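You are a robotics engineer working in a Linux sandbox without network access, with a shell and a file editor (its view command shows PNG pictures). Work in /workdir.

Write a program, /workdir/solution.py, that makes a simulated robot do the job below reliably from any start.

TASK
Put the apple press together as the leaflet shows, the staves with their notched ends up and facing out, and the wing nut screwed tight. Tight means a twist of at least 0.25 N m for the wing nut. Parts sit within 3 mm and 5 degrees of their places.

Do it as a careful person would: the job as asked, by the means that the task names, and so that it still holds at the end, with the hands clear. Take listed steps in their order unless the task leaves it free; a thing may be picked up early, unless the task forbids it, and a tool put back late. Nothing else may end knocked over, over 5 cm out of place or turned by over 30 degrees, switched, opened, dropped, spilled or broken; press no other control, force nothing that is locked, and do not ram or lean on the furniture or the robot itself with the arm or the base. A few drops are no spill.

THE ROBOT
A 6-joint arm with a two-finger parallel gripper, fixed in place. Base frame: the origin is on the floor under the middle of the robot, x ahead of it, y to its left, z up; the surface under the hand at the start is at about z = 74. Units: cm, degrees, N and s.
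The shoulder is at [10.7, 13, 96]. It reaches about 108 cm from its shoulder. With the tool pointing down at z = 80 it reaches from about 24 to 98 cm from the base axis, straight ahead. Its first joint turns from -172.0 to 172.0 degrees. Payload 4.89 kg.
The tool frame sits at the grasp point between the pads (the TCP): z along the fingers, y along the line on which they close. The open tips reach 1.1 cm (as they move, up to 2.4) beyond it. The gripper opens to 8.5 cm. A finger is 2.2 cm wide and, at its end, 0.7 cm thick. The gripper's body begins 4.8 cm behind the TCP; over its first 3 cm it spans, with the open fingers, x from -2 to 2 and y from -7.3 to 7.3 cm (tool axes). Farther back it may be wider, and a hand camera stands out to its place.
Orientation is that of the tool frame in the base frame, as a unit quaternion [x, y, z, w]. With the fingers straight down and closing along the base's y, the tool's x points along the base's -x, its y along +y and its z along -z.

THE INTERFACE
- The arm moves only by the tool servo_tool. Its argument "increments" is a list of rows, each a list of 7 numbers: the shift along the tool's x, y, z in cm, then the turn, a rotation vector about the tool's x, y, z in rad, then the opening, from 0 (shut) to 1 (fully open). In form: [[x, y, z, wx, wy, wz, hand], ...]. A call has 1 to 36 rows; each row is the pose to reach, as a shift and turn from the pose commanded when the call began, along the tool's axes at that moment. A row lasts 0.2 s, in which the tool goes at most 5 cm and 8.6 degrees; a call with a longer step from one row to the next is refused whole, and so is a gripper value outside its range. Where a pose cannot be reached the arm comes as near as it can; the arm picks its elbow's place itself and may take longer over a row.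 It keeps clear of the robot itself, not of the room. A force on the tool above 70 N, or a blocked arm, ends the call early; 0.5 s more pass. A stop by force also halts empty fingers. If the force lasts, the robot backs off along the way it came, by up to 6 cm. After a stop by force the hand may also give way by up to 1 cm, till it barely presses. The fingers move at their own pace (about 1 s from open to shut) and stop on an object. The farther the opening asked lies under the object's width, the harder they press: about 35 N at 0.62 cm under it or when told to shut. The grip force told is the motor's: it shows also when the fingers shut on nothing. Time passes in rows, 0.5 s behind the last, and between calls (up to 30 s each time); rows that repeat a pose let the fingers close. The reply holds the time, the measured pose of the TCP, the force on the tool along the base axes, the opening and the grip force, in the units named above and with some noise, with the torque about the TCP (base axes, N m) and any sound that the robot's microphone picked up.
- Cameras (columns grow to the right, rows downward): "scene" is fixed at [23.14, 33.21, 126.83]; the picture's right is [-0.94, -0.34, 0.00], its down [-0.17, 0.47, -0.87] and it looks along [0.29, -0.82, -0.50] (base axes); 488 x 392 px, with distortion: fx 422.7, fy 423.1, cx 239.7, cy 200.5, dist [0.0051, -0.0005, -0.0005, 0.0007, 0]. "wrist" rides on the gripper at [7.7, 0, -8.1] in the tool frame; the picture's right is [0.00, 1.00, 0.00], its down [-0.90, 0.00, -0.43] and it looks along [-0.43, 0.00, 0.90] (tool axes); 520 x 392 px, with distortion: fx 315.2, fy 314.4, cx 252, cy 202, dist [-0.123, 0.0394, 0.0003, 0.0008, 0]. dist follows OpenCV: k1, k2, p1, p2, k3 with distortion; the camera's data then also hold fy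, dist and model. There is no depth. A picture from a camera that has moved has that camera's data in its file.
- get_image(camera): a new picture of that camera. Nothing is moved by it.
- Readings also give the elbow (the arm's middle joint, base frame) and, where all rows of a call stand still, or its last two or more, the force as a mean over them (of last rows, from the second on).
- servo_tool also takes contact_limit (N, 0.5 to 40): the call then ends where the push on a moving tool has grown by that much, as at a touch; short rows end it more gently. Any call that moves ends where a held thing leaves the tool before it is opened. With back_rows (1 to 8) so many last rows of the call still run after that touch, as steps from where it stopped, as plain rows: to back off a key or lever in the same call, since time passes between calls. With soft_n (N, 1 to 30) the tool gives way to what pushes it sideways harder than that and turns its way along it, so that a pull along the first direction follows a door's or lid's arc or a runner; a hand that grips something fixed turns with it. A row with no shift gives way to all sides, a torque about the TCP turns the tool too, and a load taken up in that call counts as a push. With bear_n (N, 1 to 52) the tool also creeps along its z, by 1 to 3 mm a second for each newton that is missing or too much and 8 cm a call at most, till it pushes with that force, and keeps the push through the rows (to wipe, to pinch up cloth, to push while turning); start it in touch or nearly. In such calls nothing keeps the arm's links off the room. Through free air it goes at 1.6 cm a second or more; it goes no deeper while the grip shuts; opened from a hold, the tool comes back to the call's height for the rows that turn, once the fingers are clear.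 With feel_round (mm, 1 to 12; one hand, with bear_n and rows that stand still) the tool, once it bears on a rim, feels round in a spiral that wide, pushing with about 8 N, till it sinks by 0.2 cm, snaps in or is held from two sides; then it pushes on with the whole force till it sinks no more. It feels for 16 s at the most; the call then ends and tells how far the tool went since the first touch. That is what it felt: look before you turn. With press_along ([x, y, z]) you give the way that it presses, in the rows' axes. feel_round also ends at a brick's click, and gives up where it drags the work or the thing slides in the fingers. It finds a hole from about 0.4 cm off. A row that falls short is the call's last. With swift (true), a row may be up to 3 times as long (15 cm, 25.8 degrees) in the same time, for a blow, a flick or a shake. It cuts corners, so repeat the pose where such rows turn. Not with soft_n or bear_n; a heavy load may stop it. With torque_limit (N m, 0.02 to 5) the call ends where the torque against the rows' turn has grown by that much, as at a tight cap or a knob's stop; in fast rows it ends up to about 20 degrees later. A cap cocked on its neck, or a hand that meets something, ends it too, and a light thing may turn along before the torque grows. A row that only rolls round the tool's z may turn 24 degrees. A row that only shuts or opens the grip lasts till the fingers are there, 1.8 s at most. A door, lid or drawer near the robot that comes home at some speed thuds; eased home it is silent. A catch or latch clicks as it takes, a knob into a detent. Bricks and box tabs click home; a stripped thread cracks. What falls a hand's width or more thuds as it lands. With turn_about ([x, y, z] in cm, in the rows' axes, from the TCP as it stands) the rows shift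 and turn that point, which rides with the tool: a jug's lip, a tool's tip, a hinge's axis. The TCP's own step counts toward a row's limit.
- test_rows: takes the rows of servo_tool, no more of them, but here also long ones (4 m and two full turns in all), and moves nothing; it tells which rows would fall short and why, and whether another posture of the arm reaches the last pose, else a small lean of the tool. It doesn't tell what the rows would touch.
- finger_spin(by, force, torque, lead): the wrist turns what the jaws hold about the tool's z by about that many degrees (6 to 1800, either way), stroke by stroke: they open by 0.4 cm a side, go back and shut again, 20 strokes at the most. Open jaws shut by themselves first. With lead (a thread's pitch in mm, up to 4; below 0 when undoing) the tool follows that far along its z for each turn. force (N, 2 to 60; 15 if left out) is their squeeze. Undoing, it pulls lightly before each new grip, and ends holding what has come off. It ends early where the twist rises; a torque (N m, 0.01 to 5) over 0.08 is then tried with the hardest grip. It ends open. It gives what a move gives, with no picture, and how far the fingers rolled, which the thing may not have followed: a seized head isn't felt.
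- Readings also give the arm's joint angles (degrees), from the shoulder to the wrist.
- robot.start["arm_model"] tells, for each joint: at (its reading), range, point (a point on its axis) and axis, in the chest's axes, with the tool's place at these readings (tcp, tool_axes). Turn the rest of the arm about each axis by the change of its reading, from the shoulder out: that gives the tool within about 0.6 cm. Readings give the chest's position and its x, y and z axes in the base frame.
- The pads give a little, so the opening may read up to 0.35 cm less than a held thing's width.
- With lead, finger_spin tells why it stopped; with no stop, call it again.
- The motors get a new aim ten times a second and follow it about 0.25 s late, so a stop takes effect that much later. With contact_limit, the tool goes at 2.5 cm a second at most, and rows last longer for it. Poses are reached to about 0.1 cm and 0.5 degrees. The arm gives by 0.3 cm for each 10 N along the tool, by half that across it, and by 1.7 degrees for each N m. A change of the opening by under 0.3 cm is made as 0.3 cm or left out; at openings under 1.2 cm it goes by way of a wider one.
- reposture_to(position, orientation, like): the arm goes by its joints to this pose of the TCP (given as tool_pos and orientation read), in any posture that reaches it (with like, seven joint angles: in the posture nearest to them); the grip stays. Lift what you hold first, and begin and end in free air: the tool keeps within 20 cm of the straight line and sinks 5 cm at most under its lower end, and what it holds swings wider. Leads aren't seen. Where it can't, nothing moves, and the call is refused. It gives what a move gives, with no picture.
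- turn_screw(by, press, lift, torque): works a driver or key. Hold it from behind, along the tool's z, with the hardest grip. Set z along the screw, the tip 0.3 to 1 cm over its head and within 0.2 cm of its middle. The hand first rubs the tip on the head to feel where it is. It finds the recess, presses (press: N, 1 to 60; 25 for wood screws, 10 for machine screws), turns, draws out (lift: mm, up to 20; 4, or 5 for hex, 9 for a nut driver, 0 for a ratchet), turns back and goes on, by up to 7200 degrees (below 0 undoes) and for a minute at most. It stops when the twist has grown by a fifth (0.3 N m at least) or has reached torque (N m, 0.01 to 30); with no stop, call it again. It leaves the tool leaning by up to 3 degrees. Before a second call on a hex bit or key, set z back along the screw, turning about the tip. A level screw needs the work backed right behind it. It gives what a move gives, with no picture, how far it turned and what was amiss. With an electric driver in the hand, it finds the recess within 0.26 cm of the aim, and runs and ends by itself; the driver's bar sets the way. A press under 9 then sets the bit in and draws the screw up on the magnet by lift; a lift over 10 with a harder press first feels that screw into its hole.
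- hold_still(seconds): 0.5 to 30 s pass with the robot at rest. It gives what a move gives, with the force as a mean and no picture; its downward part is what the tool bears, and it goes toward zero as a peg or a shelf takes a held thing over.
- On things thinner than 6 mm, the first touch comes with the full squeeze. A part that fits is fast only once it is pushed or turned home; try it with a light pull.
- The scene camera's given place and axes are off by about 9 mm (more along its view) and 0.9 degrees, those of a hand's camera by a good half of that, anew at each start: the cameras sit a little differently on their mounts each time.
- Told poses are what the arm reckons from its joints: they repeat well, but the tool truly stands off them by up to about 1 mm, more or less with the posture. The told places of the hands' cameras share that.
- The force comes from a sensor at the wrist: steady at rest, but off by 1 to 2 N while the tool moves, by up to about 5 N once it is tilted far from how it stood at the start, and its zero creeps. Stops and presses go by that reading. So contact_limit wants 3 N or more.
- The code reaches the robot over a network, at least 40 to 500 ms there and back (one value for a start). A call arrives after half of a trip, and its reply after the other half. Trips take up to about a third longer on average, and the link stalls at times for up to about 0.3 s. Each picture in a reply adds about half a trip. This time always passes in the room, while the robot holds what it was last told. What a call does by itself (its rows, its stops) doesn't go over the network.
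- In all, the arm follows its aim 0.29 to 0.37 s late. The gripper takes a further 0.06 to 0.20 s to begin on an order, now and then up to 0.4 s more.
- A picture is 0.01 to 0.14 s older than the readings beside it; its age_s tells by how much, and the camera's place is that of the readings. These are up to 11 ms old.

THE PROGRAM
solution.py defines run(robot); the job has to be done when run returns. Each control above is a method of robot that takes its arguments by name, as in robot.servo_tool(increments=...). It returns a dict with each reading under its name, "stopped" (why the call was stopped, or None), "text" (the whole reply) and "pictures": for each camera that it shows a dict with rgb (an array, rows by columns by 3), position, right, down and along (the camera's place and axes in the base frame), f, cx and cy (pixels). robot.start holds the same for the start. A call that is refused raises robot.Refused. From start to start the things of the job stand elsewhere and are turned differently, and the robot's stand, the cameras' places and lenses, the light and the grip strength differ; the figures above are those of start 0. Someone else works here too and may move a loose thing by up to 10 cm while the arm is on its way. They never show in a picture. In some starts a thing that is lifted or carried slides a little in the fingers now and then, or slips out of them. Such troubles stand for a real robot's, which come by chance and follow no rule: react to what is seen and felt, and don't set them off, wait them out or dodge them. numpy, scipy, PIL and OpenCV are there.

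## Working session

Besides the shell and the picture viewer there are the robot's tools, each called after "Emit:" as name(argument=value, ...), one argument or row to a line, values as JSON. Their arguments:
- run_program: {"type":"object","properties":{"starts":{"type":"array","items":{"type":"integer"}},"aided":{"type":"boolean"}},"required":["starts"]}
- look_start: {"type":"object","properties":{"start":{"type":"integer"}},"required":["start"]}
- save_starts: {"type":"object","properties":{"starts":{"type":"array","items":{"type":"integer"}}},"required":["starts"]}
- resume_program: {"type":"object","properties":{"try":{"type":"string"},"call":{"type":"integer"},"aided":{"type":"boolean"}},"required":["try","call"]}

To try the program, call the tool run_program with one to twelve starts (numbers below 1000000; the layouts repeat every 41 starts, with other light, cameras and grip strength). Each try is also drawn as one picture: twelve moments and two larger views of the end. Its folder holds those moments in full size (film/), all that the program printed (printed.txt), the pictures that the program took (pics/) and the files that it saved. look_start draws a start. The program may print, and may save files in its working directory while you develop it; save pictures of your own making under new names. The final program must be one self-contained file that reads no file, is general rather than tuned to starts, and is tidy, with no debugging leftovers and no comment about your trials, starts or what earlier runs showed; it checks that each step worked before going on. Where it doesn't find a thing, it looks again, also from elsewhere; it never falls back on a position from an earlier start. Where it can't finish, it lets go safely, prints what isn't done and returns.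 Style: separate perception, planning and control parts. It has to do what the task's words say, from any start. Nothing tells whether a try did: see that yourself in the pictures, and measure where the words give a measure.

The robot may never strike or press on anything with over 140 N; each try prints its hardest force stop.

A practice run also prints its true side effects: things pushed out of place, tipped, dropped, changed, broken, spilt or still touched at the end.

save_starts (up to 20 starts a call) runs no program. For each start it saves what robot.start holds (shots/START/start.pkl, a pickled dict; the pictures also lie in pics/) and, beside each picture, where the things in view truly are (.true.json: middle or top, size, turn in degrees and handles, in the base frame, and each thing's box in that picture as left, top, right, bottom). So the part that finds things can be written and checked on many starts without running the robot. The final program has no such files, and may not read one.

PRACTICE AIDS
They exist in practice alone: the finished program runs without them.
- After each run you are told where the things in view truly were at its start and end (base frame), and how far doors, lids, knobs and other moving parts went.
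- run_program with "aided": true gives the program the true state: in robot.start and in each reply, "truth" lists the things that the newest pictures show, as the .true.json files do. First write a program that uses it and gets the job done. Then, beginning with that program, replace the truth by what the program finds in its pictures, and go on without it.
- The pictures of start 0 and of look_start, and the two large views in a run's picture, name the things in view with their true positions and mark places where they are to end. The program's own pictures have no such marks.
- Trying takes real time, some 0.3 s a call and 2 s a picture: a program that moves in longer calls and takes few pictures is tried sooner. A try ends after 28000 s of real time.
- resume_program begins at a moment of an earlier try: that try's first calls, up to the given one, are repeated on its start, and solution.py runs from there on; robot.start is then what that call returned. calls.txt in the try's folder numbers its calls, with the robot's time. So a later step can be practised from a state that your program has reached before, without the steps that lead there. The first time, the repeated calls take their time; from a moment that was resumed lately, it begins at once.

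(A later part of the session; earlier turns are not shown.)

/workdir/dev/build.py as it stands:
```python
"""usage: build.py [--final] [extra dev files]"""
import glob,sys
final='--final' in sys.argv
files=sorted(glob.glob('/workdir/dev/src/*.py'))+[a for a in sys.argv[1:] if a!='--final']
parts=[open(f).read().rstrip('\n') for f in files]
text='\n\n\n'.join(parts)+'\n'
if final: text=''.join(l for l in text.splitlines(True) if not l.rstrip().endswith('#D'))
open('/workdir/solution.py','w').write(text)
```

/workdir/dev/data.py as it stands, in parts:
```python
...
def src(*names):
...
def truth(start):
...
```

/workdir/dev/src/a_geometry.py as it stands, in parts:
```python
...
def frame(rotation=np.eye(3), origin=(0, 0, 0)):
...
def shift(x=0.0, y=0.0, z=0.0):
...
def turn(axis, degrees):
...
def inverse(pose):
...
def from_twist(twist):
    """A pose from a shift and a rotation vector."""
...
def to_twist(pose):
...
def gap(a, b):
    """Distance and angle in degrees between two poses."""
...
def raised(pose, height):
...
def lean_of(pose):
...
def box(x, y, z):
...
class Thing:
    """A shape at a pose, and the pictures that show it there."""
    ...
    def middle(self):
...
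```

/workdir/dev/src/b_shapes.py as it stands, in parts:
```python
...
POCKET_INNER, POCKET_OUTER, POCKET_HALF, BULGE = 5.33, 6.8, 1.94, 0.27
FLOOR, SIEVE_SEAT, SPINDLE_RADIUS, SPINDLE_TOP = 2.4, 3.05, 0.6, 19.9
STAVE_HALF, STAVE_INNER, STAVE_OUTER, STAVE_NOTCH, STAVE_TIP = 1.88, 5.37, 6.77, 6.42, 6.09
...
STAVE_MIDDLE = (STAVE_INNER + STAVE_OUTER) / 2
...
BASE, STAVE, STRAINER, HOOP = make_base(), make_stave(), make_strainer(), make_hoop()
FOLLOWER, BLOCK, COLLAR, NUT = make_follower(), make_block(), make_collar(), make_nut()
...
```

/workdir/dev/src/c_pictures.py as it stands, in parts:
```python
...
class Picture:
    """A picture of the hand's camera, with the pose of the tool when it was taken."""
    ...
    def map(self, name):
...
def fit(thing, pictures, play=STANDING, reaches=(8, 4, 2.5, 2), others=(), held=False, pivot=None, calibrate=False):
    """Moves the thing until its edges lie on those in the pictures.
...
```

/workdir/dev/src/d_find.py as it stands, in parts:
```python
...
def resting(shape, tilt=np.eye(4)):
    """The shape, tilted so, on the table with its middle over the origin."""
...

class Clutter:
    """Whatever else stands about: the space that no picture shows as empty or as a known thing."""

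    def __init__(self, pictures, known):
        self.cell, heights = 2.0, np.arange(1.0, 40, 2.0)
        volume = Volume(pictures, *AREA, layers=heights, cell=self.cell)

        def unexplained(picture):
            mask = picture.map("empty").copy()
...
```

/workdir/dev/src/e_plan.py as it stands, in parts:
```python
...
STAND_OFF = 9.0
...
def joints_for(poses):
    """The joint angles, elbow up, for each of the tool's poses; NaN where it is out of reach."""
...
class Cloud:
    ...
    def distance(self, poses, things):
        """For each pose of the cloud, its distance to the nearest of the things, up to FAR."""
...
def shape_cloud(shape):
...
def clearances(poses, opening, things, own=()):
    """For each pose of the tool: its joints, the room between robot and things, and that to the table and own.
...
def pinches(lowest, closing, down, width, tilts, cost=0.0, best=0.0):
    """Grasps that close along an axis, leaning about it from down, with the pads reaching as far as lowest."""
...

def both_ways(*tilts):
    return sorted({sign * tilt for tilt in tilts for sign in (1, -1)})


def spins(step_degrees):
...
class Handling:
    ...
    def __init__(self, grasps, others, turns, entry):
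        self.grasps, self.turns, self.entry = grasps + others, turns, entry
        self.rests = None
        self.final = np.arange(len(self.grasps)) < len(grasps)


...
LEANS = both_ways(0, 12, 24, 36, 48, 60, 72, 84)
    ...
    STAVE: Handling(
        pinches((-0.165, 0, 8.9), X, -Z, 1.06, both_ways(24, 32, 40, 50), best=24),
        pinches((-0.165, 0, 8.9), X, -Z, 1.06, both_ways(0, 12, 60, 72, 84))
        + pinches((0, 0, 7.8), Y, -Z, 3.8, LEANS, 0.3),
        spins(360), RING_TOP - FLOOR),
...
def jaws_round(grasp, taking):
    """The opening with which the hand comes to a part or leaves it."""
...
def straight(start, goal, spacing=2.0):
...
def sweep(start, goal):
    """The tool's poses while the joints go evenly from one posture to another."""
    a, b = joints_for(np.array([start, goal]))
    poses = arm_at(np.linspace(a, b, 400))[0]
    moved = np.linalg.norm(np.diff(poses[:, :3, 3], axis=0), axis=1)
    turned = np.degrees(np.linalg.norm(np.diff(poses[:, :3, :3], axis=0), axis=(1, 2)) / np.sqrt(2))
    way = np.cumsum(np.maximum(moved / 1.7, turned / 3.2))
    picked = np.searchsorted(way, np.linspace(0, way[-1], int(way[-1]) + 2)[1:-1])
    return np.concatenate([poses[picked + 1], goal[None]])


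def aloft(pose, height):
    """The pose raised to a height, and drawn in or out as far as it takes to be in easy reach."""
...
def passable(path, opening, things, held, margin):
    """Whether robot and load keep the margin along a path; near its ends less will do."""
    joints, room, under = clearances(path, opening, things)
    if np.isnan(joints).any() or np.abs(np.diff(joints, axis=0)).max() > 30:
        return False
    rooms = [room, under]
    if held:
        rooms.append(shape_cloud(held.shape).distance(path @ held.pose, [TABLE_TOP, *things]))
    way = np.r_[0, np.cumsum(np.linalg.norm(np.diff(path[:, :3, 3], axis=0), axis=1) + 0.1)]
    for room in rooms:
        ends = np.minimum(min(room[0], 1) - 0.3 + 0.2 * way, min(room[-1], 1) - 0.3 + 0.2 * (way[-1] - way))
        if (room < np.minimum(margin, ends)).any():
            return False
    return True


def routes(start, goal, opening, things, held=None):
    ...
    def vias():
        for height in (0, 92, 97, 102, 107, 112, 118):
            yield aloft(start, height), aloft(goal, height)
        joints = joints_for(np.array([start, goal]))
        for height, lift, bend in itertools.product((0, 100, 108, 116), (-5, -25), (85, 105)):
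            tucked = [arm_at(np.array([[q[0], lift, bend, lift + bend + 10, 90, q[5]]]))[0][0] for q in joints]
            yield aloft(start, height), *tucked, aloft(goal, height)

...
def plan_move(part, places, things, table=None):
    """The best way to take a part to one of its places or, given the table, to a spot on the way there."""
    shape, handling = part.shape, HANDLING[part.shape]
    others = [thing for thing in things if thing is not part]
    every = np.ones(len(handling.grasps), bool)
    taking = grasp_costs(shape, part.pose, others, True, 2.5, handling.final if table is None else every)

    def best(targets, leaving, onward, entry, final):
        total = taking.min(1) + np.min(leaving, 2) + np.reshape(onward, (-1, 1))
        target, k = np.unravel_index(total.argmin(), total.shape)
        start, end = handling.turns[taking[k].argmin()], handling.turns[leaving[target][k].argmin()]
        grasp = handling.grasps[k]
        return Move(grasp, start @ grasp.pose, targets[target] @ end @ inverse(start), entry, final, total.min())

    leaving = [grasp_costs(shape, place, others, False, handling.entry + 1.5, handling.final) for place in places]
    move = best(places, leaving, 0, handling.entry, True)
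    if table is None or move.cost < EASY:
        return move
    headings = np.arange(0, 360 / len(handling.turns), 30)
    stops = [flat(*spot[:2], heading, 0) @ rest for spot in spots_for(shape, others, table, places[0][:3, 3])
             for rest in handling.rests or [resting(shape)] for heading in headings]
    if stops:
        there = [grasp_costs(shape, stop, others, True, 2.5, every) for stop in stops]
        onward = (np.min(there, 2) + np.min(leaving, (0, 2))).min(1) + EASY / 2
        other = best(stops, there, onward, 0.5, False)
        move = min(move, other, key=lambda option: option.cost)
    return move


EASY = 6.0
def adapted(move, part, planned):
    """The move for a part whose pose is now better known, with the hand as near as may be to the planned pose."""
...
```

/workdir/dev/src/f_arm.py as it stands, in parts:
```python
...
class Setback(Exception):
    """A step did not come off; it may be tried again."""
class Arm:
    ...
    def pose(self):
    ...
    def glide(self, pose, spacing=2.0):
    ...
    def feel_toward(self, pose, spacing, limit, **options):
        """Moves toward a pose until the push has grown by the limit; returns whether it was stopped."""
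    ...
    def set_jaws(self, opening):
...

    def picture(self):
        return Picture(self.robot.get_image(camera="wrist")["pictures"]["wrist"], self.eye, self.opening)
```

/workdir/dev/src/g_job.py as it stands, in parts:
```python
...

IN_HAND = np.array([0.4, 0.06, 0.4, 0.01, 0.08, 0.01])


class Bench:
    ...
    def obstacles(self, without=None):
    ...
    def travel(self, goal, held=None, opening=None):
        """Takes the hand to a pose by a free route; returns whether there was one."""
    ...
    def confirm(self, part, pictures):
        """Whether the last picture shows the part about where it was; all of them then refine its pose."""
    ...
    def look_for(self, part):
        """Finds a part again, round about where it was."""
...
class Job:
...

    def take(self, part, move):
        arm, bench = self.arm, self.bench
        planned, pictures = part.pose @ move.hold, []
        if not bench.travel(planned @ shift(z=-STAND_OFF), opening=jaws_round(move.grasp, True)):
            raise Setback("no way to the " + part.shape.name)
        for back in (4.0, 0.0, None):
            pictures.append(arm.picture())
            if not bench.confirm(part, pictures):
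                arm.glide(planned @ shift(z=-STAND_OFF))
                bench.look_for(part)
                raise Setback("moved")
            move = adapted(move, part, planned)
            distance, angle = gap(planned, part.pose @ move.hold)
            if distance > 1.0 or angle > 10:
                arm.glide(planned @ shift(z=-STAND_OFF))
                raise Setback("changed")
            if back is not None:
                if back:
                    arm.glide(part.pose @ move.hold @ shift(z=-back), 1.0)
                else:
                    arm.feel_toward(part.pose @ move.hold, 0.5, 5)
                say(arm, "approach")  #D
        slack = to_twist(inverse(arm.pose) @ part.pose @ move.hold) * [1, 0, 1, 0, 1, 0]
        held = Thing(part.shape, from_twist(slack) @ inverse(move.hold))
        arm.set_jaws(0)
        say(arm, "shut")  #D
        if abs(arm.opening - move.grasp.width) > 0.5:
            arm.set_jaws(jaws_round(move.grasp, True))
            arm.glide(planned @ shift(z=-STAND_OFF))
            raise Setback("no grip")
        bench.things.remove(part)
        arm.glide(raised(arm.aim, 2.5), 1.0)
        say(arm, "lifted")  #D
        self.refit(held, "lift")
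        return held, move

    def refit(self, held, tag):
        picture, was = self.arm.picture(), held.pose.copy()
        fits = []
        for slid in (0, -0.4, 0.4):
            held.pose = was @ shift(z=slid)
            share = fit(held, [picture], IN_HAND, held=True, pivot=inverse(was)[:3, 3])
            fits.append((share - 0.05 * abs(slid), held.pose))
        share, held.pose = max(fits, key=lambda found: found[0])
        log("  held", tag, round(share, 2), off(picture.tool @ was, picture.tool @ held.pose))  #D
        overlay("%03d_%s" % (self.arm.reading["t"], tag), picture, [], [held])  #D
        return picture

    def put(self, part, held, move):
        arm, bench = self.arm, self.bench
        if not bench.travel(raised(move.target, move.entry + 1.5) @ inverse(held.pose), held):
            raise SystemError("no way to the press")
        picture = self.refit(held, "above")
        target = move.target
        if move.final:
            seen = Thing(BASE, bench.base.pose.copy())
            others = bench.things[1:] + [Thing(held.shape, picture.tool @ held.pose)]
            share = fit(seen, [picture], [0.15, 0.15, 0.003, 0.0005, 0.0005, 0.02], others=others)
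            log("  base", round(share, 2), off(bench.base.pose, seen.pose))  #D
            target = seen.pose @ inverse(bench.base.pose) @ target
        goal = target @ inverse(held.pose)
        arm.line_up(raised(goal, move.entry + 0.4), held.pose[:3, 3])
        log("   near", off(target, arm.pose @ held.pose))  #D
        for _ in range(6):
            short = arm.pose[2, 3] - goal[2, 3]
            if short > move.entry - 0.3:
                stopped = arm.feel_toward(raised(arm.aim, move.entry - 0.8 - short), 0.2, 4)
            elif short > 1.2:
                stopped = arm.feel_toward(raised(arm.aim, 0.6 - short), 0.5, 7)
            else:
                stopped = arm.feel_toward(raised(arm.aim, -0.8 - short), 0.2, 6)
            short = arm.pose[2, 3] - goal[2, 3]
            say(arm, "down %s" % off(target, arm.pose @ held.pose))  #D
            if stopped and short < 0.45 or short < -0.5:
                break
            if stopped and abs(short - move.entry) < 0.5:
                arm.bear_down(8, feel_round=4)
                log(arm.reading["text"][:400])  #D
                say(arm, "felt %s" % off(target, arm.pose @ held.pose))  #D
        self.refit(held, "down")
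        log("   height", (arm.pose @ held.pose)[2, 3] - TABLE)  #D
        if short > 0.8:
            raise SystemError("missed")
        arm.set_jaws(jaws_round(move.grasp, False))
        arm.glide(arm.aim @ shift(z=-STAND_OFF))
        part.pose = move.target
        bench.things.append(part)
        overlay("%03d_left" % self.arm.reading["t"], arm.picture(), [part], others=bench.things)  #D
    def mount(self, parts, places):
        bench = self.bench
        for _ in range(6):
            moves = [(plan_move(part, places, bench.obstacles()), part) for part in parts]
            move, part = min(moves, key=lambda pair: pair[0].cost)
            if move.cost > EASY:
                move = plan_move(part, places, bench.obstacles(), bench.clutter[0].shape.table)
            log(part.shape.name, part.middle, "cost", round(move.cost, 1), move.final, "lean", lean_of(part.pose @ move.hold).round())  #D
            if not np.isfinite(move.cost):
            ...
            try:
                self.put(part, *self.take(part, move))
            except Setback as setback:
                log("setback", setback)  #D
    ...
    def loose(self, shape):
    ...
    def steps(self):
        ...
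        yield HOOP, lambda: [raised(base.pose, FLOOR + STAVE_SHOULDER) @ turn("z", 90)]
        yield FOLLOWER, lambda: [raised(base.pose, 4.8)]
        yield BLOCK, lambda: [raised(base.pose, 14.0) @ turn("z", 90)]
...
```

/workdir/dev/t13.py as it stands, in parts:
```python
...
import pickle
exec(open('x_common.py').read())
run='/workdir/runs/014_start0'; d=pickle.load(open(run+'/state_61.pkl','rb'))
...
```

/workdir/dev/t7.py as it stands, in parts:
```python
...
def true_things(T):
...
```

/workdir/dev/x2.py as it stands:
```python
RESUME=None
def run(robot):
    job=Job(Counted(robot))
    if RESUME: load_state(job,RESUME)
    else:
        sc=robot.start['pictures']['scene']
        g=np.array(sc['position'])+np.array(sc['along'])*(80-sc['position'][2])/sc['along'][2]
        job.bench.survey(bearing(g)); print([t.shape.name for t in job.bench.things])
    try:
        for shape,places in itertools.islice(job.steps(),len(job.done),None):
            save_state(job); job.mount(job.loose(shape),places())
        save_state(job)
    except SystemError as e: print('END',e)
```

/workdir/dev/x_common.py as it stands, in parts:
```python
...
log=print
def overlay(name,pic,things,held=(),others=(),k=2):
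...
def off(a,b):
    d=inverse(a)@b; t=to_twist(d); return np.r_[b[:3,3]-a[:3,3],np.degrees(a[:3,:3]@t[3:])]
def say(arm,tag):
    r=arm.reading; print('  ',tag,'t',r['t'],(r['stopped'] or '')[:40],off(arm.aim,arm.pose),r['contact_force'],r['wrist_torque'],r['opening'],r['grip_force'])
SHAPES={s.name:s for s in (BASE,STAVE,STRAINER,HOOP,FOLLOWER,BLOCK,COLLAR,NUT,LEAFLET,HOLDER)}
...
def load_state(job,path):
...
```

```bash
cd /workdir/dev; python3 - <<'E'
p='src/e_plan.py'; s=open(p).read()
s=s.replace('''        pinches((-0.165, 0, 8.9), X, -Z, 1.06, both_ways(24, 32, 40, 50), best=24),
        pinches((-0.165, 0, 8.9), X, -Z, 1.06, both_ways(0, 12, 60, 72, 84))
        + pinches((0, 0, 7.8), Y, -Z, 3.8, LEANS, 0.3),''','''        camera_low(pinches((-0.175, 0, 8.9), X, -Z, 1.05, both_ways(8, 16, 24, 32, 40), best=24)),
        pinches((-0.175, 0, 8.9), X, -Z, 1.05, both_ways(0, 52, 64, 76), 0.3)
        + pinches((0, 0, 7.8), Y, -Z, 3.8, LEANS, 0.3),''')
s=s.replace('''def both_ways(''','''def camera_low(grasps):
    """The grasps in which the camera is on the lower side of the hand, and sees what hangs under it."""
    return [grasp for grasp in grasps if grasp.pose[2, 0] < 0]


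def both_ways(''')
open(p,'w').write(s)
p='src/b_shapes.py'; s=open(p).read()
s=s.replace("FLOOR, SIEVE_SEAT, SPINDLE_RADIUS, SPINDLE_TOP = 2.4, 3.05, 0.6, 19.9","FLOOR, SPINDLE_RADIUS, SPINDLE_TOP = 3.0, 0.6, 19.9")
open(p,'w').write(s)
E
sed -i 's/SIEVE_SEAT/FLOOR/' src/*.py
cat > t14.py <<'E'
from t7 import *
import sys
table=box((15,95),(-115,15),(0,200))
def sim(s):
    things=true_things(truth(s)); base=things[0]; done=[]; out=[]
    def mount(shape,places):
        parts=[t for t in things if t.shape is shape and t not in done]
        if not parts: out.append('?'); return
        for hop in range(3):
            moves=[(plan_move(p,places,things),p) for p in parts]
            move,part=min(moves,key=lambda m:m[0].cost)
            if move.cost>EASY: move=plan_move(part,places,things,table)
            if not np.isfinite(move.cost): out.append('INF'); return
            out.append('%s%.1f/%d'%('' if move.final else 'H',move.cost,180-lean_of(part.pose@move.hold)))
            part.pose=move.target
            if move.final: done.append(part); return
    mount(STRAINER,[raised(base.pose,FLOOR)]); out.append('|')
    for _ in range(8):
        pockets=[base.pose@sp@shift(STAVE_MIDDLE,0,FLOOR) for sp in spins(45)]
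        mount(STAVE,[p for p in pockets if all(gap(p,d.pose)[0]>1 for d in done)])
    out.append('|')
    mount(HOOP,[raised(base.pose,11.6)@turn('z',90)]); mount(FOLLOWER,[raised(base.pose,5.4)]); mount(BLOCK,[raised(base.pose,14.6)@turn('z',90)]); mount(COLLAR,[raised(base.pose,17)])
    print(s,' '.join(out),flush=True)
if __name__=='__main__':
    from multiprocessing import Pool
    Pool(2).map(sim,[int(a) for a in sys.argv[1:]] or range(40),1)
E
time OMP_NUM_THREADS=1 timeout 550 python3 t14.py
```

```text
1 2.0/38 | 0.5/40 0.5/40 0.5/40 0.5/40 1.7/24 1.7/24 1.7/24 2.4/24 | 1.8/11 1.2/28 0.7/11 2.6/0
0 2.0/38 | 0.5/40 0.5/40 0.5/40 0.7/40 1.7/24 1.7/24 1.7/24 1.8/24 | 1.9/11 1.2/28 1.0/11 2.6/0
2 2.0/38 | 0.5/40 0.5/40 0.5/40 1.2/32 1.7/24 2.1/24 1.7/24 3.1/24 | 2.0/11 1.3/28 0.6/0 2.6/0
3 2.0/38 | 0.5/40 0.5/40 0.5/40 0.6/40 1.7/24 1.7/24 2.5/24 2.5/24 | 1.8/11 1.2/28 0.8/11 2.6/0
4 2.0/38 | 0.5/40 0.5/40 0.5/40 1.6/40 1.6/40 1.7/24 1.7/24 1.7/24 | 1.8/11 1.4/35 0.6/0 2.6/0
5 2.0/38 | 0.5/40 0.5/40 0.5/40 0.5/40 1.7/23 2.1/24 2.2/24 H5.5/11 1.7/24 | 1.8/12 1.4/36 0.6/0 2.6/0
6 2.0/38 | 0.5/40 0.5/40 0.5/40 0.5/40 1.7/24 1.7/24 1.9/24 3.6/24 | 1.8/11 1.2/28 1.0/11 2.7/0
7 2.0/38 | 0.5/40 0.5/40 0.5/40 0.5/40 1.7/24 2.6/24 3.7/24 1.7/24 | 1.8/11 2.0/44 0.8/11 3.6/24
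8 2.0/37 | 0.5/40 0.5/40 0.5/40 0.5/40 1.7/24 1.8/24 2.3/24 3.6/24 | 1.8/12 1.2/28 0.6/0 3.3/12
9 2.0/38 | 0.5/40 0.5/40 0.5/40 1.7/24 1.7/24 1.7/24 1.8/24 1.9/24 | 1.8/11 1.2/28 0.6/0 2.6/0
10 2.0/38 | 0.5/39 0.5/40 0.6/40 1.6/40 1.7/24 1.6/40 1.7/24 H4.8/32 1.7/24 | 3.0/11 1.3/28 0.6/0 2.6/0
11 2.0/38 | 0.5/40 0.5/40 0.5/40 0.5/40 1.7/23 1.7/24 1.7/24 1.7/24 | 1.8/11 1.3/28 0.6/0 2.6/0
12 2.0/37 | 0.5/40 0.5/40 0.5/40 1.6/40 1.7/32 1.7/24 1.7/24 1.8/24 | 1.8/11 3.5/51 0.6/0 2.6/0
13 2.0/38 | 0.5/40 0.5/40 0.5/40 0.5/40 1.7/24 1.7/24 1.7/24 2.8/24 | 1.8/12 1.2/28 0.6/0 2.6/0
14 2.0/38 | 0.5/40 0.5/40 0.5/40 1.6/40 1.7/32 1.7/24 1.7/24 1.9/24 | 1.8/12 1.4/35 2.0/11 2.6/0
15 2.0/38 | 0.5/40 0.5/40 0.5/40 1.6/40 1.7/40 3.0/24 3.7/24 H5.9/0 1.7/24 | 1.8/11 1.2/28 0.6/0 2.8/11
16 2.0/38 | 0.5/40 0.5/40 0.5/40 1.6/40 1.6/40 1.7/24 1.7/24 1.7/24 | 1.8/11 1.2/28 1.6/11 2.6/0
17 2.0/38 | 0.5/40 0.5/40 0.5/40 0.5/40 1.7/24 1.7/24 1.7/24 1.7/24 | 1.8/11 1.2/28 0.6/0 2.6/0
18 2.0/38 | 0.5/40 0.5/39 0.7/32 0.9/40 1.7/24 1.8/24 2.0/23 2.5/24 | 1.8/11 1.2/28 0.6/0 2.8/0
19 2.0/38 | 0.5/40 0.5/40 0.5/40 0.5/40 1.7/24 1.7/24 2.0/24 2.4/24 | 1.8/12 1.2/28 1.1/11 2.7/0
20 2.0/38 | 0.5/40 0.5/40 0.5/40 0.5/40 1.7/23 1.7/24 1.8/24 2.0/24 | 1.8/11 1.2/28 0.8/11 2.7/0
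22 2.0/38 | 0.5/39 0.5/40 0.5/40 1.6/40 1.7/24 1.8/24 2.3/24 1.7/24 | 1.8/11 1.2/28 0.6/0 2.6/0
21 2.0/38 | 0.5/40 0.5/40 0.5/40 1.6/40 1.7/32 2.2/24 1.7/24 H8.0/48 1.7/24 | 1.8/12 1.2/28 0.6/0 2.6/0
24 2.0/38 | 0.5/40 0.5/40 0.5/40 1.6/40 1.6/40 2.1/24 1.7/24 2.9/24 | 1.8/12 1.2/28 0.7/0 2.7/0
23 2.0/38 | 0.5/40 0.5/40 0.5/40 1.6/40 1.7/40 1.7/24 1.9/24 H5.5/0 1.7/24 | 1.8/12 1.2/28 0.6/0 3.2/12
25 2.0/38 | 0.5/40 0.5/40 0.5/40 0.9/31 2.2/24 1.7/24 2.3/24 1.8/24 | 1.8/11 1.3/28 0.6/0 2.7/0
26 2.0/37 | 0.5/40 0.5/39 0.5/40 1.6/40 1.6/40 1.7/24 1.7/24 1.9/24 | 1.8/11 H9.5/54 1.2/28 0.6/0 2.6/0
27 2.0/38 | 0.5/40 0.5/40 0.5/40 0.5/40 1.7/24 1.7/24 1.7/24 1.7/24 | 1.8/11 1.2/28 0.6/0 2.6/0
28 2.0/38 | 0.5/40 0.5/40 0.5/40 0.5/40 1.7/24 1.7/24 1.7/24 2.8/24 | 1.8/11 1.3/28 1.3/0 2.6/0
29 2.0/38 | 0.5/40 0.5/40 0.5/40 1.6/39 1.9/24 1.8/24 2.7/24 1.7/24 | 1.8/11 1.2/28 0.6/0 2.8/11
30 2.0/38 | 0.5/40 0.5/40 0.5/40 1.6/40 1.6/40 1.7/24 2.0/24 1.8/24 | 1.8/11 1.2/28 0.7/0 2.6/0
31 2.0/38 | 0.5/40 0.5/40 0.5/40 1.6/40 1.7/24 1.9/24 1.7/24 2.4/24 | 1.8/11 1.3/28 1.8/0 2.9/11
32 2.0/38 | 0.5/40 0.5/40 0.5/40 1.6/40 2.2/24 1.7/40 1.8/24 H6.4/24 1.7/24 | 1.8/11 1.2/28 0.7/0 2.6/0
33 2.0/38 | 0.5/39 0.5/40 0.5/40 1.6/40 1.6/40 1.7/24 1.7/24 1.7/24 | 1.8/11 1.2/28 0.7/0 2.6/0
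34 2.0/38 | 0.5/40 0.5/40 0.5/40 1.6/40 1.6/40 1.7/24 1.7/24 1.7/24 | 1.8/11 1.2/28 0.6/0 2.6/0
35 2.0/38 | 0.5/40 0.5/40 0.5/40 0.5/40 1.7/24 1.7/24 1.7/24 1.7/24 | 1.8/11 1.3/28 0.6/0 2.6/0
36 2.0/38 | 0.5/40 0.5/40 0.5/40 1.6/40 1.7/32 1.7/24 1.7/24 1.7/24 | 2.6/11 1.2/28 0.6/0 2.6/0
37 2.0/38 | 0.5/40 0.5/40 0.5/40 0.5/40 1.7/24 1.7/24 1.7/24 H5.6/24 1.7/24 | 1.8/11 1.2/28 0.6/0 2.8/11
38 2.0/38 | 0.5/39 0.5/40 0.5/40 0.5/40 1.7/24 1.7/24 1.9/24 1.7/24 | 1.8/11 1.2/28 0.6/0 2.6/0
39 2.0/38 | 0.5/40 0.5/40 0.5/40 1.6/40 1.7/23 1.7/24 2.1/24 1.7/24 | 2.0/11 1.3/28 0.6/0 2.6/0
real	2m44.620s
user	5m19.906s
sys	0m1.311s
```

```bash
cd /workdir/dev; python3 - <<'E'
p='src/g_job.py'; s=open(p).read()
a=s.index("        fits = []\n        for slid"); b=s.index('''        log("  held", tag''')
s=s[:a]+'''        fits = []
        for slid, play in ((0, IN_HAND_FIRM), (0, IN_HAND), (-0.4, IN_HAND), (0.4, IN_HAND)):
            held.pose = was @ shift(z=slid)
            share = fit(held, [picture], play, (6, 3, 2), held=True, pivot=inverse(was)[:3, 3])
            fits.append((share - 0.1 * (play is IN_HAND), held.pose))
        share, held.pose = max(fits, key=lambda found: found[0])
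'''+s[b:]
s=s.replace("IN_HAND = np.array([0.4, 0.06, 0.4, 0.01, 0.08, 0.01])","IN_HAND = np.array([0.4, 0.06, 0.4, 0.01, 0.08, 0.01])\nIN_HAND_FIRM = np.array([0.05, 0.04, 0.05, 0.008, 0.006, 0.008])")
a=s.index("        for _ in range(6):\n            short"); b=s.index('''        self.refit(held, "down")''')
s=s[:a]+'''        stops = 0
        while stops < 4:
            short = arm.pose[2, 3] - goal[2, 3]
            if short > move.entry - 0.5:
                stopped = arm.feel_toward(raised(arm.aim, move.entry - 0.8 - short), 0.2, 4 + 3 * stops)
            elif short > 1.2:
                stopped = arm.feel_toward(raised(arm.aim, 0.6 - short), 0.5, 7 + 2 * stops)
            else:
                stopped = arm.feel_toward(raised(arm.aim, -0.8 - short), 0.2, 6 + 2 * stops)
            short = arm.pose[2, 3] - goal[2, 3]
            stops += stopped
            say(arm, "down %s" % loc(target, arm.pose @ held.pose))  #D
            if stopped and short < 0.3 or short < -0.5:
                break
'''+s[b:]
s=s.replace('''log("   near", off(target''','''log("   near", loc(target''')
s=s.replace("raised(base.pose, 4.8)","raised(base.pose, 5.4)").replace("14.0)","14.6)").replace("16.4)","17.0)")
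s=s.replace('''off(picture.tool @ was, picture.tool @ held.pose))''','''loc(was, held.pose))''')
open(p,'w').write(s)
p='x_common.py'; s=open(p).read()
s=s.replace("def say(","def loc(a,b):\n    t=to_twist(inverse(a)@b); return np.r_[t[:3],np.degrees(t[3:])]\ndef say(")
s=s.replace("""print('  ',tag,'t',r['t'],(r['stopped'] or '')[:40],off(arm.aim,arm.pose),r['contact_force'],r['wrist_torque'],r['opening'],r['grip_force'])""","""print('  ',tag,'t',r['t'],'STOP' if 'as much as was asked' in (r['stopped'] or '') else r['stopped'] or '',r['contact_force'],r['opening'],r.get('sound',''))""")
open(p,'w').write(s)
E
sed -i "s#^RESUME=.*#RESUME='/workdir/runs/016_start0/state_59.pkl'#" x2.py; echo "print('.'*1500)" > x_end.py; sed -i "s#    except SystemError as e: print('END',e)#    except SystemError as e: print('END',e)\n    print(' '*1600)#" x2.py; python3 build.py x_common.py x2.py
```

```text
(no output)
```

Emit:
resume_program(
  try="016_start0",
  call=59,
)

```text
start 0: the program ran to its end; ended at 315 s after 107 calls; force stops 0; side effects: gk press stave0 is still touched; picture: runs/017_start0/film.png
truly, at the start (base frame, cm): press base middle [42.8, -50.6, 84.0], turned -87.0 degrees; oak stave middle [63.9, -5.3, 79.5], turned 178.0 degrees; oak stave middle [30.9, -35.3, 79.5], turned 139.0 degrees; oak stave middle [71.0, -21.6, 79.5], turned -147.0 degrees; oak stave middle [53.4, -63.9, 79.5], turned 16.0 degrees; oak stave middle [42.0, -34.1, 79.5], turned -80.0 degrees; oak stave middle [65.1, -33.9, 79.5], turned 36.0 degrees; oak stave middle [35.2, -11.9, 79.5], turned 49.0 degrees; oak stave middle [45.7, -18.5, 79.5], turned 165.0 degrees; steel strainer middle [63.6, -44.2, 75.2], turned 86.0 degrees; iron hoop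 middle [36.7, -83.2, 74.9], turned -157.0 degrees; beech follower middle [65.9, -75.0, 78.6], turned -47.0 degrees; pressing block middle [35.8, -22.8, 75.2], turned -95.0 degrees; brass collar middle [45.4, -25.5, 74.6], turned -110.0 degrees; wing nut middle [48.1, -6.2, 75.2], turned -160.0 degrees; stave holder middle [56.0, -23.0, 75.3], turned -90.0 degrees
truly, at the end (base frame, cm): press base middle [42.8, -50.5, 84.0], turned -87.0 degrees; oak stave middle [63.9, -5.2, 82.0], turned 177.0 degrees; oak stave middle [43.7, -44.4, 82.5], turned -178.0 degrees; oak stave middle [50.0, -50.2, 82.5], turned 93.0 degrees; oak stave middle [39.8, -55.0, 82.5], turned -43.0 degrees; oak stave middle [42.0, -34.1, 79.5], turned -80.0 degrees; oak stave middle [39.4, -46.4, 82.5], turned -132.0 degrees; oak stave middle [35.2, -11.9, 79.5], turned 49.0 degrees; oak stave middle [45.7, -18.5, 79.5], turned 165.0 degrees; steel strainer middle [43.8, -50.5, 78.2], turned 32.0 degrees; iron hoop middle [36.7, -83.2, 74.9], turned -157.0 degrees; pressing block middle [35.8, -22.8, 75.2], turned -95.0 degrees; brass collar middle [45.4, -25.5, 74.6], turned -110.0 degrees; wing nut middle [48.1, -6.2, 75.2], turned -160.0 degrees; stave holder middle [56.0, -23.0, 75.3], turned -90.0 degrees; grenadine bottle middle [97.5, 8.0, 88.9], turned -80.0 degrees
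 -0.14]
  held above 0.6 [-0.02 -0.   -0.01 -0.02  0.15 -0.06]
  base 0.7 [ 0.04 -0.04  0.   -0.01  0.01 -0.05]
   near [ 0.02 -0.01  2.08 -0.2   0.22  0.17]
   down [-0.01  0.02  0.73 -0.2   0.22  0.17] t 288.2  [-1.1, -0.1, -1.5] 1.01 
   down [ 0.02 -0.    0.   -0.09  0.22  0.17] t 290.5 STOP [-1.0, 0.0, -0.2] 1.01 
  held down 0.57 [-0.02 -0.01 -0.   -0.03  0.12 -0.08]
   height 3.001780434064443
STATE 155 t 294.7
stave [63.75 -5.23 79.5 ] cost 1.7 True lean 156.0
  confirm stave 0.88 [ 0.06  0.03 -0.    0.   -0.   -0.79]
   approach t 307.2  [-0.7, 0.1, 2.2] 3.47 
  confirm stave 0.87 [ 0.06 -0.01 -0.    0.   -0.    0.46]
   approach t 310.6  [-0.6, 0.0, 2.1] 3.47 
  confirm stave 0.86 [ 0.05 -0.02 -0.   -0.   -0.    0.02]
   shut t 313.3  [0.0, 0.1, 2.3] 1.01 
   lifted t 314.8  [-0.8, -0.1, 1.1] 1.01 
  held lift 0.77 [-0.06 -0.13  0.02 -0.4   0.35 -0.2 ]
END no way to the press
```

```bash
cd /workdir; grep -v "approach\|confirm\|shut\|lifted" runs/017_start0/printed.txt | cut -c1-140 | head -130
```

```text
STATE 59 t 124.2
stave [ 64.98 -33.86  79.5 ] cost 0.5 True lean 140.0
  held lift 0.85 [-0.02 -0.09  0.09 -0.22  0.13  0.02]
  held above 0.86 [0.   0.01 0.01 0.03 0.   0.07]
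  base 0.66 [ 0.03 -0.02 -0.   -0.    0.   -0.01]
   near [ 0.   -0.03  2.01  0.06  0.02  0.21]
   down [-0.04 -0.14  1.56 -0.19  0.09  0.13] t 167.3 STOP [-2.0, -1.5, 2.3] 1.01 
   down [-0.06 -0.13  0.88 -0.19  0.09  0.13] t 169.0  [-1.6, -1.2, 2.1] 1.01 
   down [-0.04 -0.16  0.02 -0.29  0.13  0.11] t 171.4 STOP [-1.4, -1.2, 2.7] 1.01 
  held down 0.72 [-0.    0.01  0.    0.02  0.05  0.15]
   height 3.021277791061948
STATE 86 t 175.4
stave [ 70.88 -21.6   79.5 ] cost 0.5 True lean 140.0
  held lift 0.95 [-0.06 -0.11  0.03 -0.28  0.34 -0.17]
  held above 0.72 [ 0.01  0.   -0.    0.04 -0.07  0.04]
  base 0.65 [ 0.08 -0.03  0.    0.    0.01  0.05]
   near [-0.01 -0.03  2.01 -0.06 -0.19 -0.17]
   down [-0.   -0.11  1.61 -0.14 -0.26 -0.14] t 204.3 STOP [0.3, 0.3, 1.6] 1.01 
   down [-0.02 -0.13  1.58 -0.32 -0.28 -0.22] t 206.0 STOP [0.9, -0.3, -0.8] 1.01 
   down [ 0.01 -0.08  0.85 -0.32 -0.13 -0.27] t 207.8  [0.5, -0.4, 0.8] 1.01 
   down [ 0.03 -0.06  0.07 -0.24 -0.15 -0.09] t 210.4 STOP [0.7, 0.2, 1.6] 1.01 
  held down 0.61 [ 0.02  0.02  0.01  0.06 -0.1   0.08]
   height 3.0727844842572978
STATE 109 t 214.7
stave [ 53.31 -63.83  79.5 ] cost 0.5 True lean 140.0
  held lift 0.75 [-0.    0.1   0.04  0.33  0.01  0.04]
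  held above 0.75 [-0.01 -0.   -0.01 -0.04  0.01  0.06]
  base 0.73 [ 0.07  0.    0.    0.   -0.    0.03]
   near [-0.03 -0.    1.95 -0.2   0.21 -0.14]
   down [ 0.04  0.15  1.58  0.24  0.07 -0.01] t 244.0 STOP [0.0, 1.0, 1.6] 1.01 
   down [ 0.03  0.14  0.87  0.23  0.11 -0.11] t 245.8  [0.2, -0.2, 2.7] 1.01 
   down [ 0.03  0.09  0.04  0.05  0.16 -0.05] t 248.2 STOP [0.1, 0.2, 2.8] 1.01 
  held down 0.62 [ 0.01 -0.02 -0.   -0.07 -0.04  0.05]
   height 3.039219823881055
STATE 132 t 252.3
stave [ 30.83 -35.27  79.5 ] cost 1.7 True lean 156.0
  held lift 0.89 [ 0.05  0.02 -0.01  0.14 -0.25 -0.14]
  held above 0.6 [-0.02 -0.   -0.01 -0.02  0.15 -0.06]
  base 0.7 [ 0.04 -0.04  0.   -0.01  0.01 -0.05]
   near [ 0.02 -0.01  2.08 -0.2   0.22  0.17]
   down [-0.01  0.02  0.73 -0.2   0.22  0.17] t 288.2  [-1.1, -0.1, -1.5] 1.01 
   down [ 0.02 -0.    0.   -0.09  0.22  0.17] t 290.5 STOP [-1.0, 0.0, -0.2] 1.01 
  held down 0.57 [-0.02 -0.01 -0.   -0.03  0.12 -0.08]
   height 3.001780434064443
STATE 155 t 294.7
stave [63.75 -5.23 79.5 ] cost 1.7 True lean 156.0
  held lift 0.77 [-0.06 -0.13  0.02 -0.4   0.35 -0.2 ]
END no way to the press
                                                                                                                                            
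```

```bash
cd /workdir/dev; cat > off.py <<'E'
from data import *
g=src(); globals().update(g); exec(open('/workdir/dev/x_common.py').read())
class Fake:
    start={'orientation':[0,1,0,0],'tool_pos':[58,-5,106],'opening':8.5}
def offline(path):
    job=Job(Fake()); load_state(job,'/workdir/runs/'+path); return job
E
cat > t15.py <<'E'
from off import *
job=offline('017_start0/state_155.pkl'); b=job.bench
shape,places=list(itertools.islice(job.steps(),5,6))[0]; places=places()
part=min(job.loose(STAVE),key=lambda t:np.linalg.norm(t.middle[:2]-[63.7,-5]))
m=plan_move(part,places,b.obstacles())
s=raised(part.pose@m.hold,2.5); e=raised(m.target@m.hold,m.entry+1.5); held=Thing(STAVE,inverse(m.hold)); T=b.obstacles(part)
print(joints_for(np.array([s,e])))
for h in (0,92,97,102,107,112):
    via=aloft(s,h),aloft(e,h)
    if any(v is None for v in via): print(h,None); continue
    path=np.concatenate([s[None],straight(s,via[0]),sweep(*via),straight(via[1],e)])
    j,room,under=clearances(path,1.0,T); hr=shape_cloud(STAVE).distance(path@held.pose,T)
    print(h,np.abs(np.diff(j,axis=0)).max().round(),room[-22:].round(1),hr[-22:].round(1),room.min(),hr.min())
E
python3 t15.py
```

```text
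[[-22.26  16.25 124.82 163.81  82.11 -18.12]
 [-59.54  37.98  72.48  98.69 111.08 120.09]]
0 3.0 [ 4.   4.   4.   4.   4.   3.6  2.7  1.9  1.5  0.6  0.1 -0.1 -0.1 -0.2  0.1  0.7  1.3  1.5  1.3  1.1  1.3  1.3] [ 2.6  3.6  4.   3.8  3.   2.2  1.3  0.5 -0.4 -0.7 -0.5 -0.7 -0.7 -0.7 -0.7 -0.6 -0.1  0.8  1.   1.   0.6  0.6] -0.23662094320262028 -0.6884703685515174
92 3.0 [4.  4.  4.  4.  4.  3.5 3.3 2.7 2.1 1.4 1.2 1.  0.8 0.8 0.8 0.9 1.5 1.4 1.2 1.2 1.3 1.3] [ 3.3  3.5  4.   4.   3.2  2.4  1.5  0.8  0.8  0.5 -0.3 -0.7 -0.7 -0.7 -0.7 -0.6 -0.1  0.8  1.6  1.   0.6  0.6] 0.7855794268233609 -0.6878303773629411
97 3.0 [4.  4.  4.  4.  4.  4.  4.  4.  4.  4.  3.9 3.2 2.6 2.2 1.9 1.9 2.2 2.8 3.4 2.9 1.9 1.3] [ 4.   4.   4.   4.   3.4  2.6  1.9  1.   0.3 -0.5 -0.6 -0.6 -0.4 -0.4 -0.1  0.8  1.7  1.1  0.6  0.6  0.6  0.6] 1.2891674609493085 -0.59582623889502
102 3.0 [4.  4.  4.  4.  4.  4.  4.  4.  4.  4.  4.  4.  4.  4.  4.  4.  4.  3.4 3.4 2.8 1.8 1.3] [4.  4.  4.  3.5 2.6 2.  2.  2.  2.1 2.1 2.2 2.3 2.4 2.3 2.4 2.5 0.7 0.6 0.6 0.6 0.6 0.6] 1.2891674609493018 0.587571489929517
107 3.0 [4.  4.  4.  4.  4.  4.  4.  4.  4.  4.  4.  4.  4.  4.  4.  4.  4.  3.6 3.4 3.1 2.  1.3] [4.  4.  4.  4.  4.  4.  3.7 3.  2.6 2.5 2.8 3.3 4.  4.  4.  3.6 1.7 0.6 0.6 0.6 0.6 0.6] 1.2891674609492925 0.5875535779318435
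112 3.0 [4.  4.  4.  4.  4.  4.  4.  4.  4.  4.  4.  4.  4.  4.  4.  4.  4.  3.4 3.4 2.9 1.9 1.3] [4.  4.  4.  4.  4.  4.  4.  4.  4.  4.  4.  4.  4.  4.  4.  3.2 1.4 0.6 0.6 0.6 0.6 0.6] 1.2891674609492991 0.587559937539738
```

```bash
cd /workdir/dev; python3 - <<'E'
p='src/e_plan.py'; s=open(p).read()
s=s.replace('''    """Whether robot and load keep the margin along a path; near its ends less will do."""''','''    """Whether robot and load keep the margin along a path; straight above its ends less will do."""''')
s=s.replace('''    way = np.r_[0, np.cumsum(np.linalg.norm(np.diff(path[:, :3, 3], axis=0), axis=1) + 0.1)]
''','''    steps = np.diff(path, axis=0)
    way = np.r_[0, np.cumsum(np.linalg.norm(steps[:, :2, 3], axis=1) + 3 * np.linalg.norm(steps[:, :3, :3], axis=(1, 2)))]
''')
s=s.replace('''        for height in (0, 92, 97, 102, 107, 112, 118):
            yield aloft(start, height), aloft(goal, height)
''','''        for height in (0, 92, 97, 102, 107, 112, 118):
            yield aloft(start, height), aloft(goal, height)
        for rise, height in itertools.product((5, 10), (102, 110, 118)):
            ends = [raised(pose, np.clip(height - pose[2, 3], 0, rise)) for pose in (start, goal)]
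            yield ends[0], aloft(start, height), aloft(goal, height), ends[1]
''')
s=s.replace('''    a, b = joints_for(np.array([start, goal]))
    poses = arm_at''','''    a, b = joints_for(np.array([start, goal]))
    if np.abs(a - b).max() < 1e-6:
        return goal[None]
    poses = arm_at''')
s=s.replace('''        self.rests = None
''','')
s=s.replace("for rest in handling.rests or [resting(shape)] for heading in headings]","for rest in [resting(shape)] for heading in headings]")
open(p,'w').write(s)
p='src/g_job.py'; s=open(p).read()
a=s.index("    def take(self"); b=s.index("    def put(self")
s=s[:a]+'''    def take(self, part, move):
        arm, bench = self.arm, self.bench
        planned, pictures = part.pose @ move.hold, []
        clear, jaws = planned @ shift(z=-STAND_OFF), jaws_round(move.grasp, True)
        if not bench.travel(clear, opening=jaws):
            raise Setback("no way to the " + part.shape.name)
        for back in (4.0, 0.0):
            pictures.append(arm.picture())
            if not bench.confirm(part, pictures):
                arm.glide(clear)
                bench.look_for(part)
                raise Setback("moved")
            move = adapted(move, part, planned)
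            distance, angle = gap(planned, part.pose @ move.hold)
            if distance > 1.0 or angle > 10:
                arm.glide(clear)
                raise Setback("changed")
            if back:
                arm.glide(part.pose @ move.hold @ shift(z=-back), 1.0)
            elif arm.feel_toward(part.pose @ move.hold, 0.5, 5):
                say(arm, "touched")  #D
                arm.glide(clear)
                raise Setback("touched")
        slack = to_twist(inverse(arm.pose) @ part.pose @ move.hold) * [1, 0, 1, 0, 1, 0]
        held = Load(part.shape, from_twist(slack) @ inverse(move.hold))
        arm.set_jaws(0)
        say(arm, "shut")  #D
        if abs(arm.opening - move.grasp.width) > 0.5:
            arm.set_jaws(jaws)
            arm.glide(clear)
            raise Setback("no grip")
        held.remember(arm.picture())
        bench.things.remove(part)
        arm.glide(raised(arm.aim, 2.5), 1.0)
        return held, move

'''+s[b:]
s=s.replace('''        picture = self.refit(held, "above")
''','''        picture = arm.picture()
        held.check(picture)
''')
s=s.replace('''        self.refit(held, "down")
''','')
s=s.replace('''IN_HAND = np.array([0.4, 0.06, 0.4, 0.01, 0.08, 0.01])
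IN_HAND_FIRM = np.array([0.05, 0.04, 0.05, 0.008, 0.006, 0.008])

''','')
s=s.replace('''        yield COLLAR, lambda: [raised(base.pose, 17.0)]
''','''        yield COLLAR, lambda: [raised(base.pose, 17.0)]
        yield NUT, lambda: [raised(base.pose, SPINDLE_TOP) @ spin for spin in spins(30)[:6]]
''')
s=s.replace('''            if move.final:
                self.done.append(part)''','''            if move.final:
                self.done.append(part)''')
s=s.replace('''            try:
                self.put(''','''            if part.shape is NUT and move.final:  #D
                raise SystemError("nut")  #D
            try:
                self.put(''')
open(p,'w').write(s)
p='src/d_find.py'; s=open(p).read()
s=s.replace('''class Clutter:''','''IN_HAND = np.array([0.4, 0.06, 0.4, 0.01, 0.08, 0.01])
BETWEEN_PADS = np.array([1, 0, 1, 0, 1, 0])


class Load(Thing):
    """A part between the fingers; its pose is in the tool's frame."""

    def remember(self, picture):
        """Notes how the fit sees the part before it is lifted, so that only changes count later."""
        seen = Thing(self.shape, self.pose)
        self.share = fit(seen, [picture], IN_HAND, (4, 3, 2), held=True, pivot=inverse(self.pose)[:3, 3])
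        log("  gripped", round(self.share, 2), loc(self.pose, seen.pose))  #D
        self.pose = from_twist(to_twist(seen.pose @ inverse(self.pose)) * (1 - BETWEEN_PADS)) @ self.pose
        self.bias = inverse(seen.pose) @ self.pose
        overlay("%04d_grip" % picture.time, picture, [], [seen])  #D

    def check(self, picture):
        """Follows the part if it has slid; returns whether it is still seen."""
        fits = []
        for slid in (0, -0.4, 0.4):
            seen = Thing(self.shape, self.pose @ inverse(self.bias) @ shift(z=slid))
            share = fit(seen, [picture], IN_HAND, (6, 3, 2), held=True, pivot=inverse(self.pose)[:3, 3])
            fits.append((share - 0.2 * abs(slid), seen))
        share, seen = max(fits, key=lambda found: found[0])
        log("  held", round(share, 2), loc(self.pose, seen.pose @ self.bias))  #D
        overlay("%04d_held" % picture.time, picture, [], [seen])  #D
        self.pose = seen.pose @ self.bias
        return share > 0.5 * self.share


class Clutter:''')
open(p,'w').write(s)
p='src/f_arm.py'; s=open(p).read()
s=s.replace('''    def picture(self):
''','''    def picture(self):
        Picture.time = self.reading["t"]  #D
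''')
open(p,'w').write(s)
E
sed -i "s#^RESUME=.*#RESUME='/workdir/runs/017_start0/state_155.pkl'#" x2.py; python3 build.py x_common.py x2.py
```

```text
(no output)
```

Emit:
resume_program(
  try="017_start0",
  call=155,
)

```text
start 0: the program ran to its end; ended at 640 s after 194 calls; force stops 0; side effects: none; picture: runs/018_start0/film.png
truly, at the start (base frame, cm): press base middle [42.8, -50.6, 84.0], turned -87.0 degrees; oak stave middle [63.9, -5.3, 79.5], turned 178.0 degrees; oak stave middle [30.9, -35.3, 79.5], turned 139.0 degrees; oak stave middle [71.0, -21.6, 79.5], turned -147.0 degrees; oak stave middle [53.4, -63.9, 79.5], turned 16.0 degrees; oak stave middle [42.0, -34.1, 79.5], turned -80.0 degrees; oak stave middle [65.1, -33.9, 79.5], turned 36.0 degrees; oak stave middle [35.2, -11.9, 79.5], turned 49.0 degrees; oak stave middle [45.7, -18.5, 79.5], turned 165.0 degrees; steel strainer middle [63.6, -44.2, 75.2], turned 86.0 degrees; iron hoop middle [36.7, -83.2, 74.9], turned -157.0 degrees; beech follower middle [65.9, -75.0, 78.6], turned -47.0 degrees; pressing block middle [35.8, -22.8, 75.2], turned -95.0 degrees; brass collar middle [45.4, -25.5, 74.6], turned -110.0 degrees; wing nut middle [48.1, -6.2, 75.2], turned -160.0 degrees; stave holder middle [56.0, -23.0, 75.3], turned -90.0 degrees
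truly, at the end (base frame, cm): press base middle [42.8, -50.5, 84.0], turned -87.0 degrees; oak stave middle [44.2, -56.6, 82.5], turned 3.0 degrees; oak stave middle [43.7, -44.4, 82.5], turned -178.0 degrees; oak stave middle [49.9, -50.2, 82.5], turned 92.0 degrees; oak stave middle [39.8, -55.0, 82.5], turned -43.0 degrees; oak stave middle [48.4, -54.6, 82.5], turned 48.0 degrees; oak stave middle [39.4, -46.4, 82.5], turned -132.0 degrees; oak stave middle [48.0, -46.0, 82.5], turned 137.0 degrees; oak stave middle [37.8, -50.8, 82.5], turned -88.0 degrees; iron hoop middle [43.7, -50.5, 86.5], turned 93.0 degrees; beech follower middle [43.8, -50.5, 84.0], turned -102.0 degrees; pressing block middle [43.8, -50.5, 89.8], turned -87.0 degrees; brass collar middle [43.9, -50.5, 91.6], turned 37.0 degrees; wing nut middle [64.0, 3.0, 75.7], turned -180.0 degrees; stave holder middle [56.0, -23.0, 75.3], turned -90.0 degrees
  0.12 -0.12 -0.06 -0.25] t 594.5 STOP [0.0, -0.8, 1.1] 3.75 
   height 17.11630576809597
STATE 324 t 598.0
wing nut [47.95 -6.14 75.16] cost 3.6 False lean 135.0
  confirm wing nut 0.95 [ 0.19  0.09  0.   -0.   -0.    0.29]
  confirm wing nut 0.87 [-0.04  0.08  0.   -0.    0.   -0.18]
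   shut t 614.7  [0.3, 1.5, 2.4] 5.57 
  gripped 0.59 [-0.01  0.05 -0.12  0.38  0.05 -0.14]
  held 0.75 [ 0.    0.07  0.24  0.24 -0.08 -0.02]
   near [-0.    0.07  0.82 -0.07  0.11 -0.04]
   down [ 0.01  0.04  0.43  0.    0.03 -0.01] t 630.9 STOP [-3.0, -2.3, 1.9] 5.57 
   down [ 0.01  0.04  0.43  0.    0.03 -0.01] t 632.4 STOP [-3.0, -2.2, 2.0] 5.57 
   down [ 0.    0.05  0.43  0.    0.18 -0.07] t 634.0 STOP [-2.6, -2.3, 2.3] 5.57 
   down [-0.    0.05  0.42 -0.33  0.   -0.09] t 635.7 STOP [-2.7, -1.9, 2.0] 5.57 
   height 0.42033840842410086
wing nut [64.    3.   75.69] cost 0.0 True lean 180.0
END nut
```

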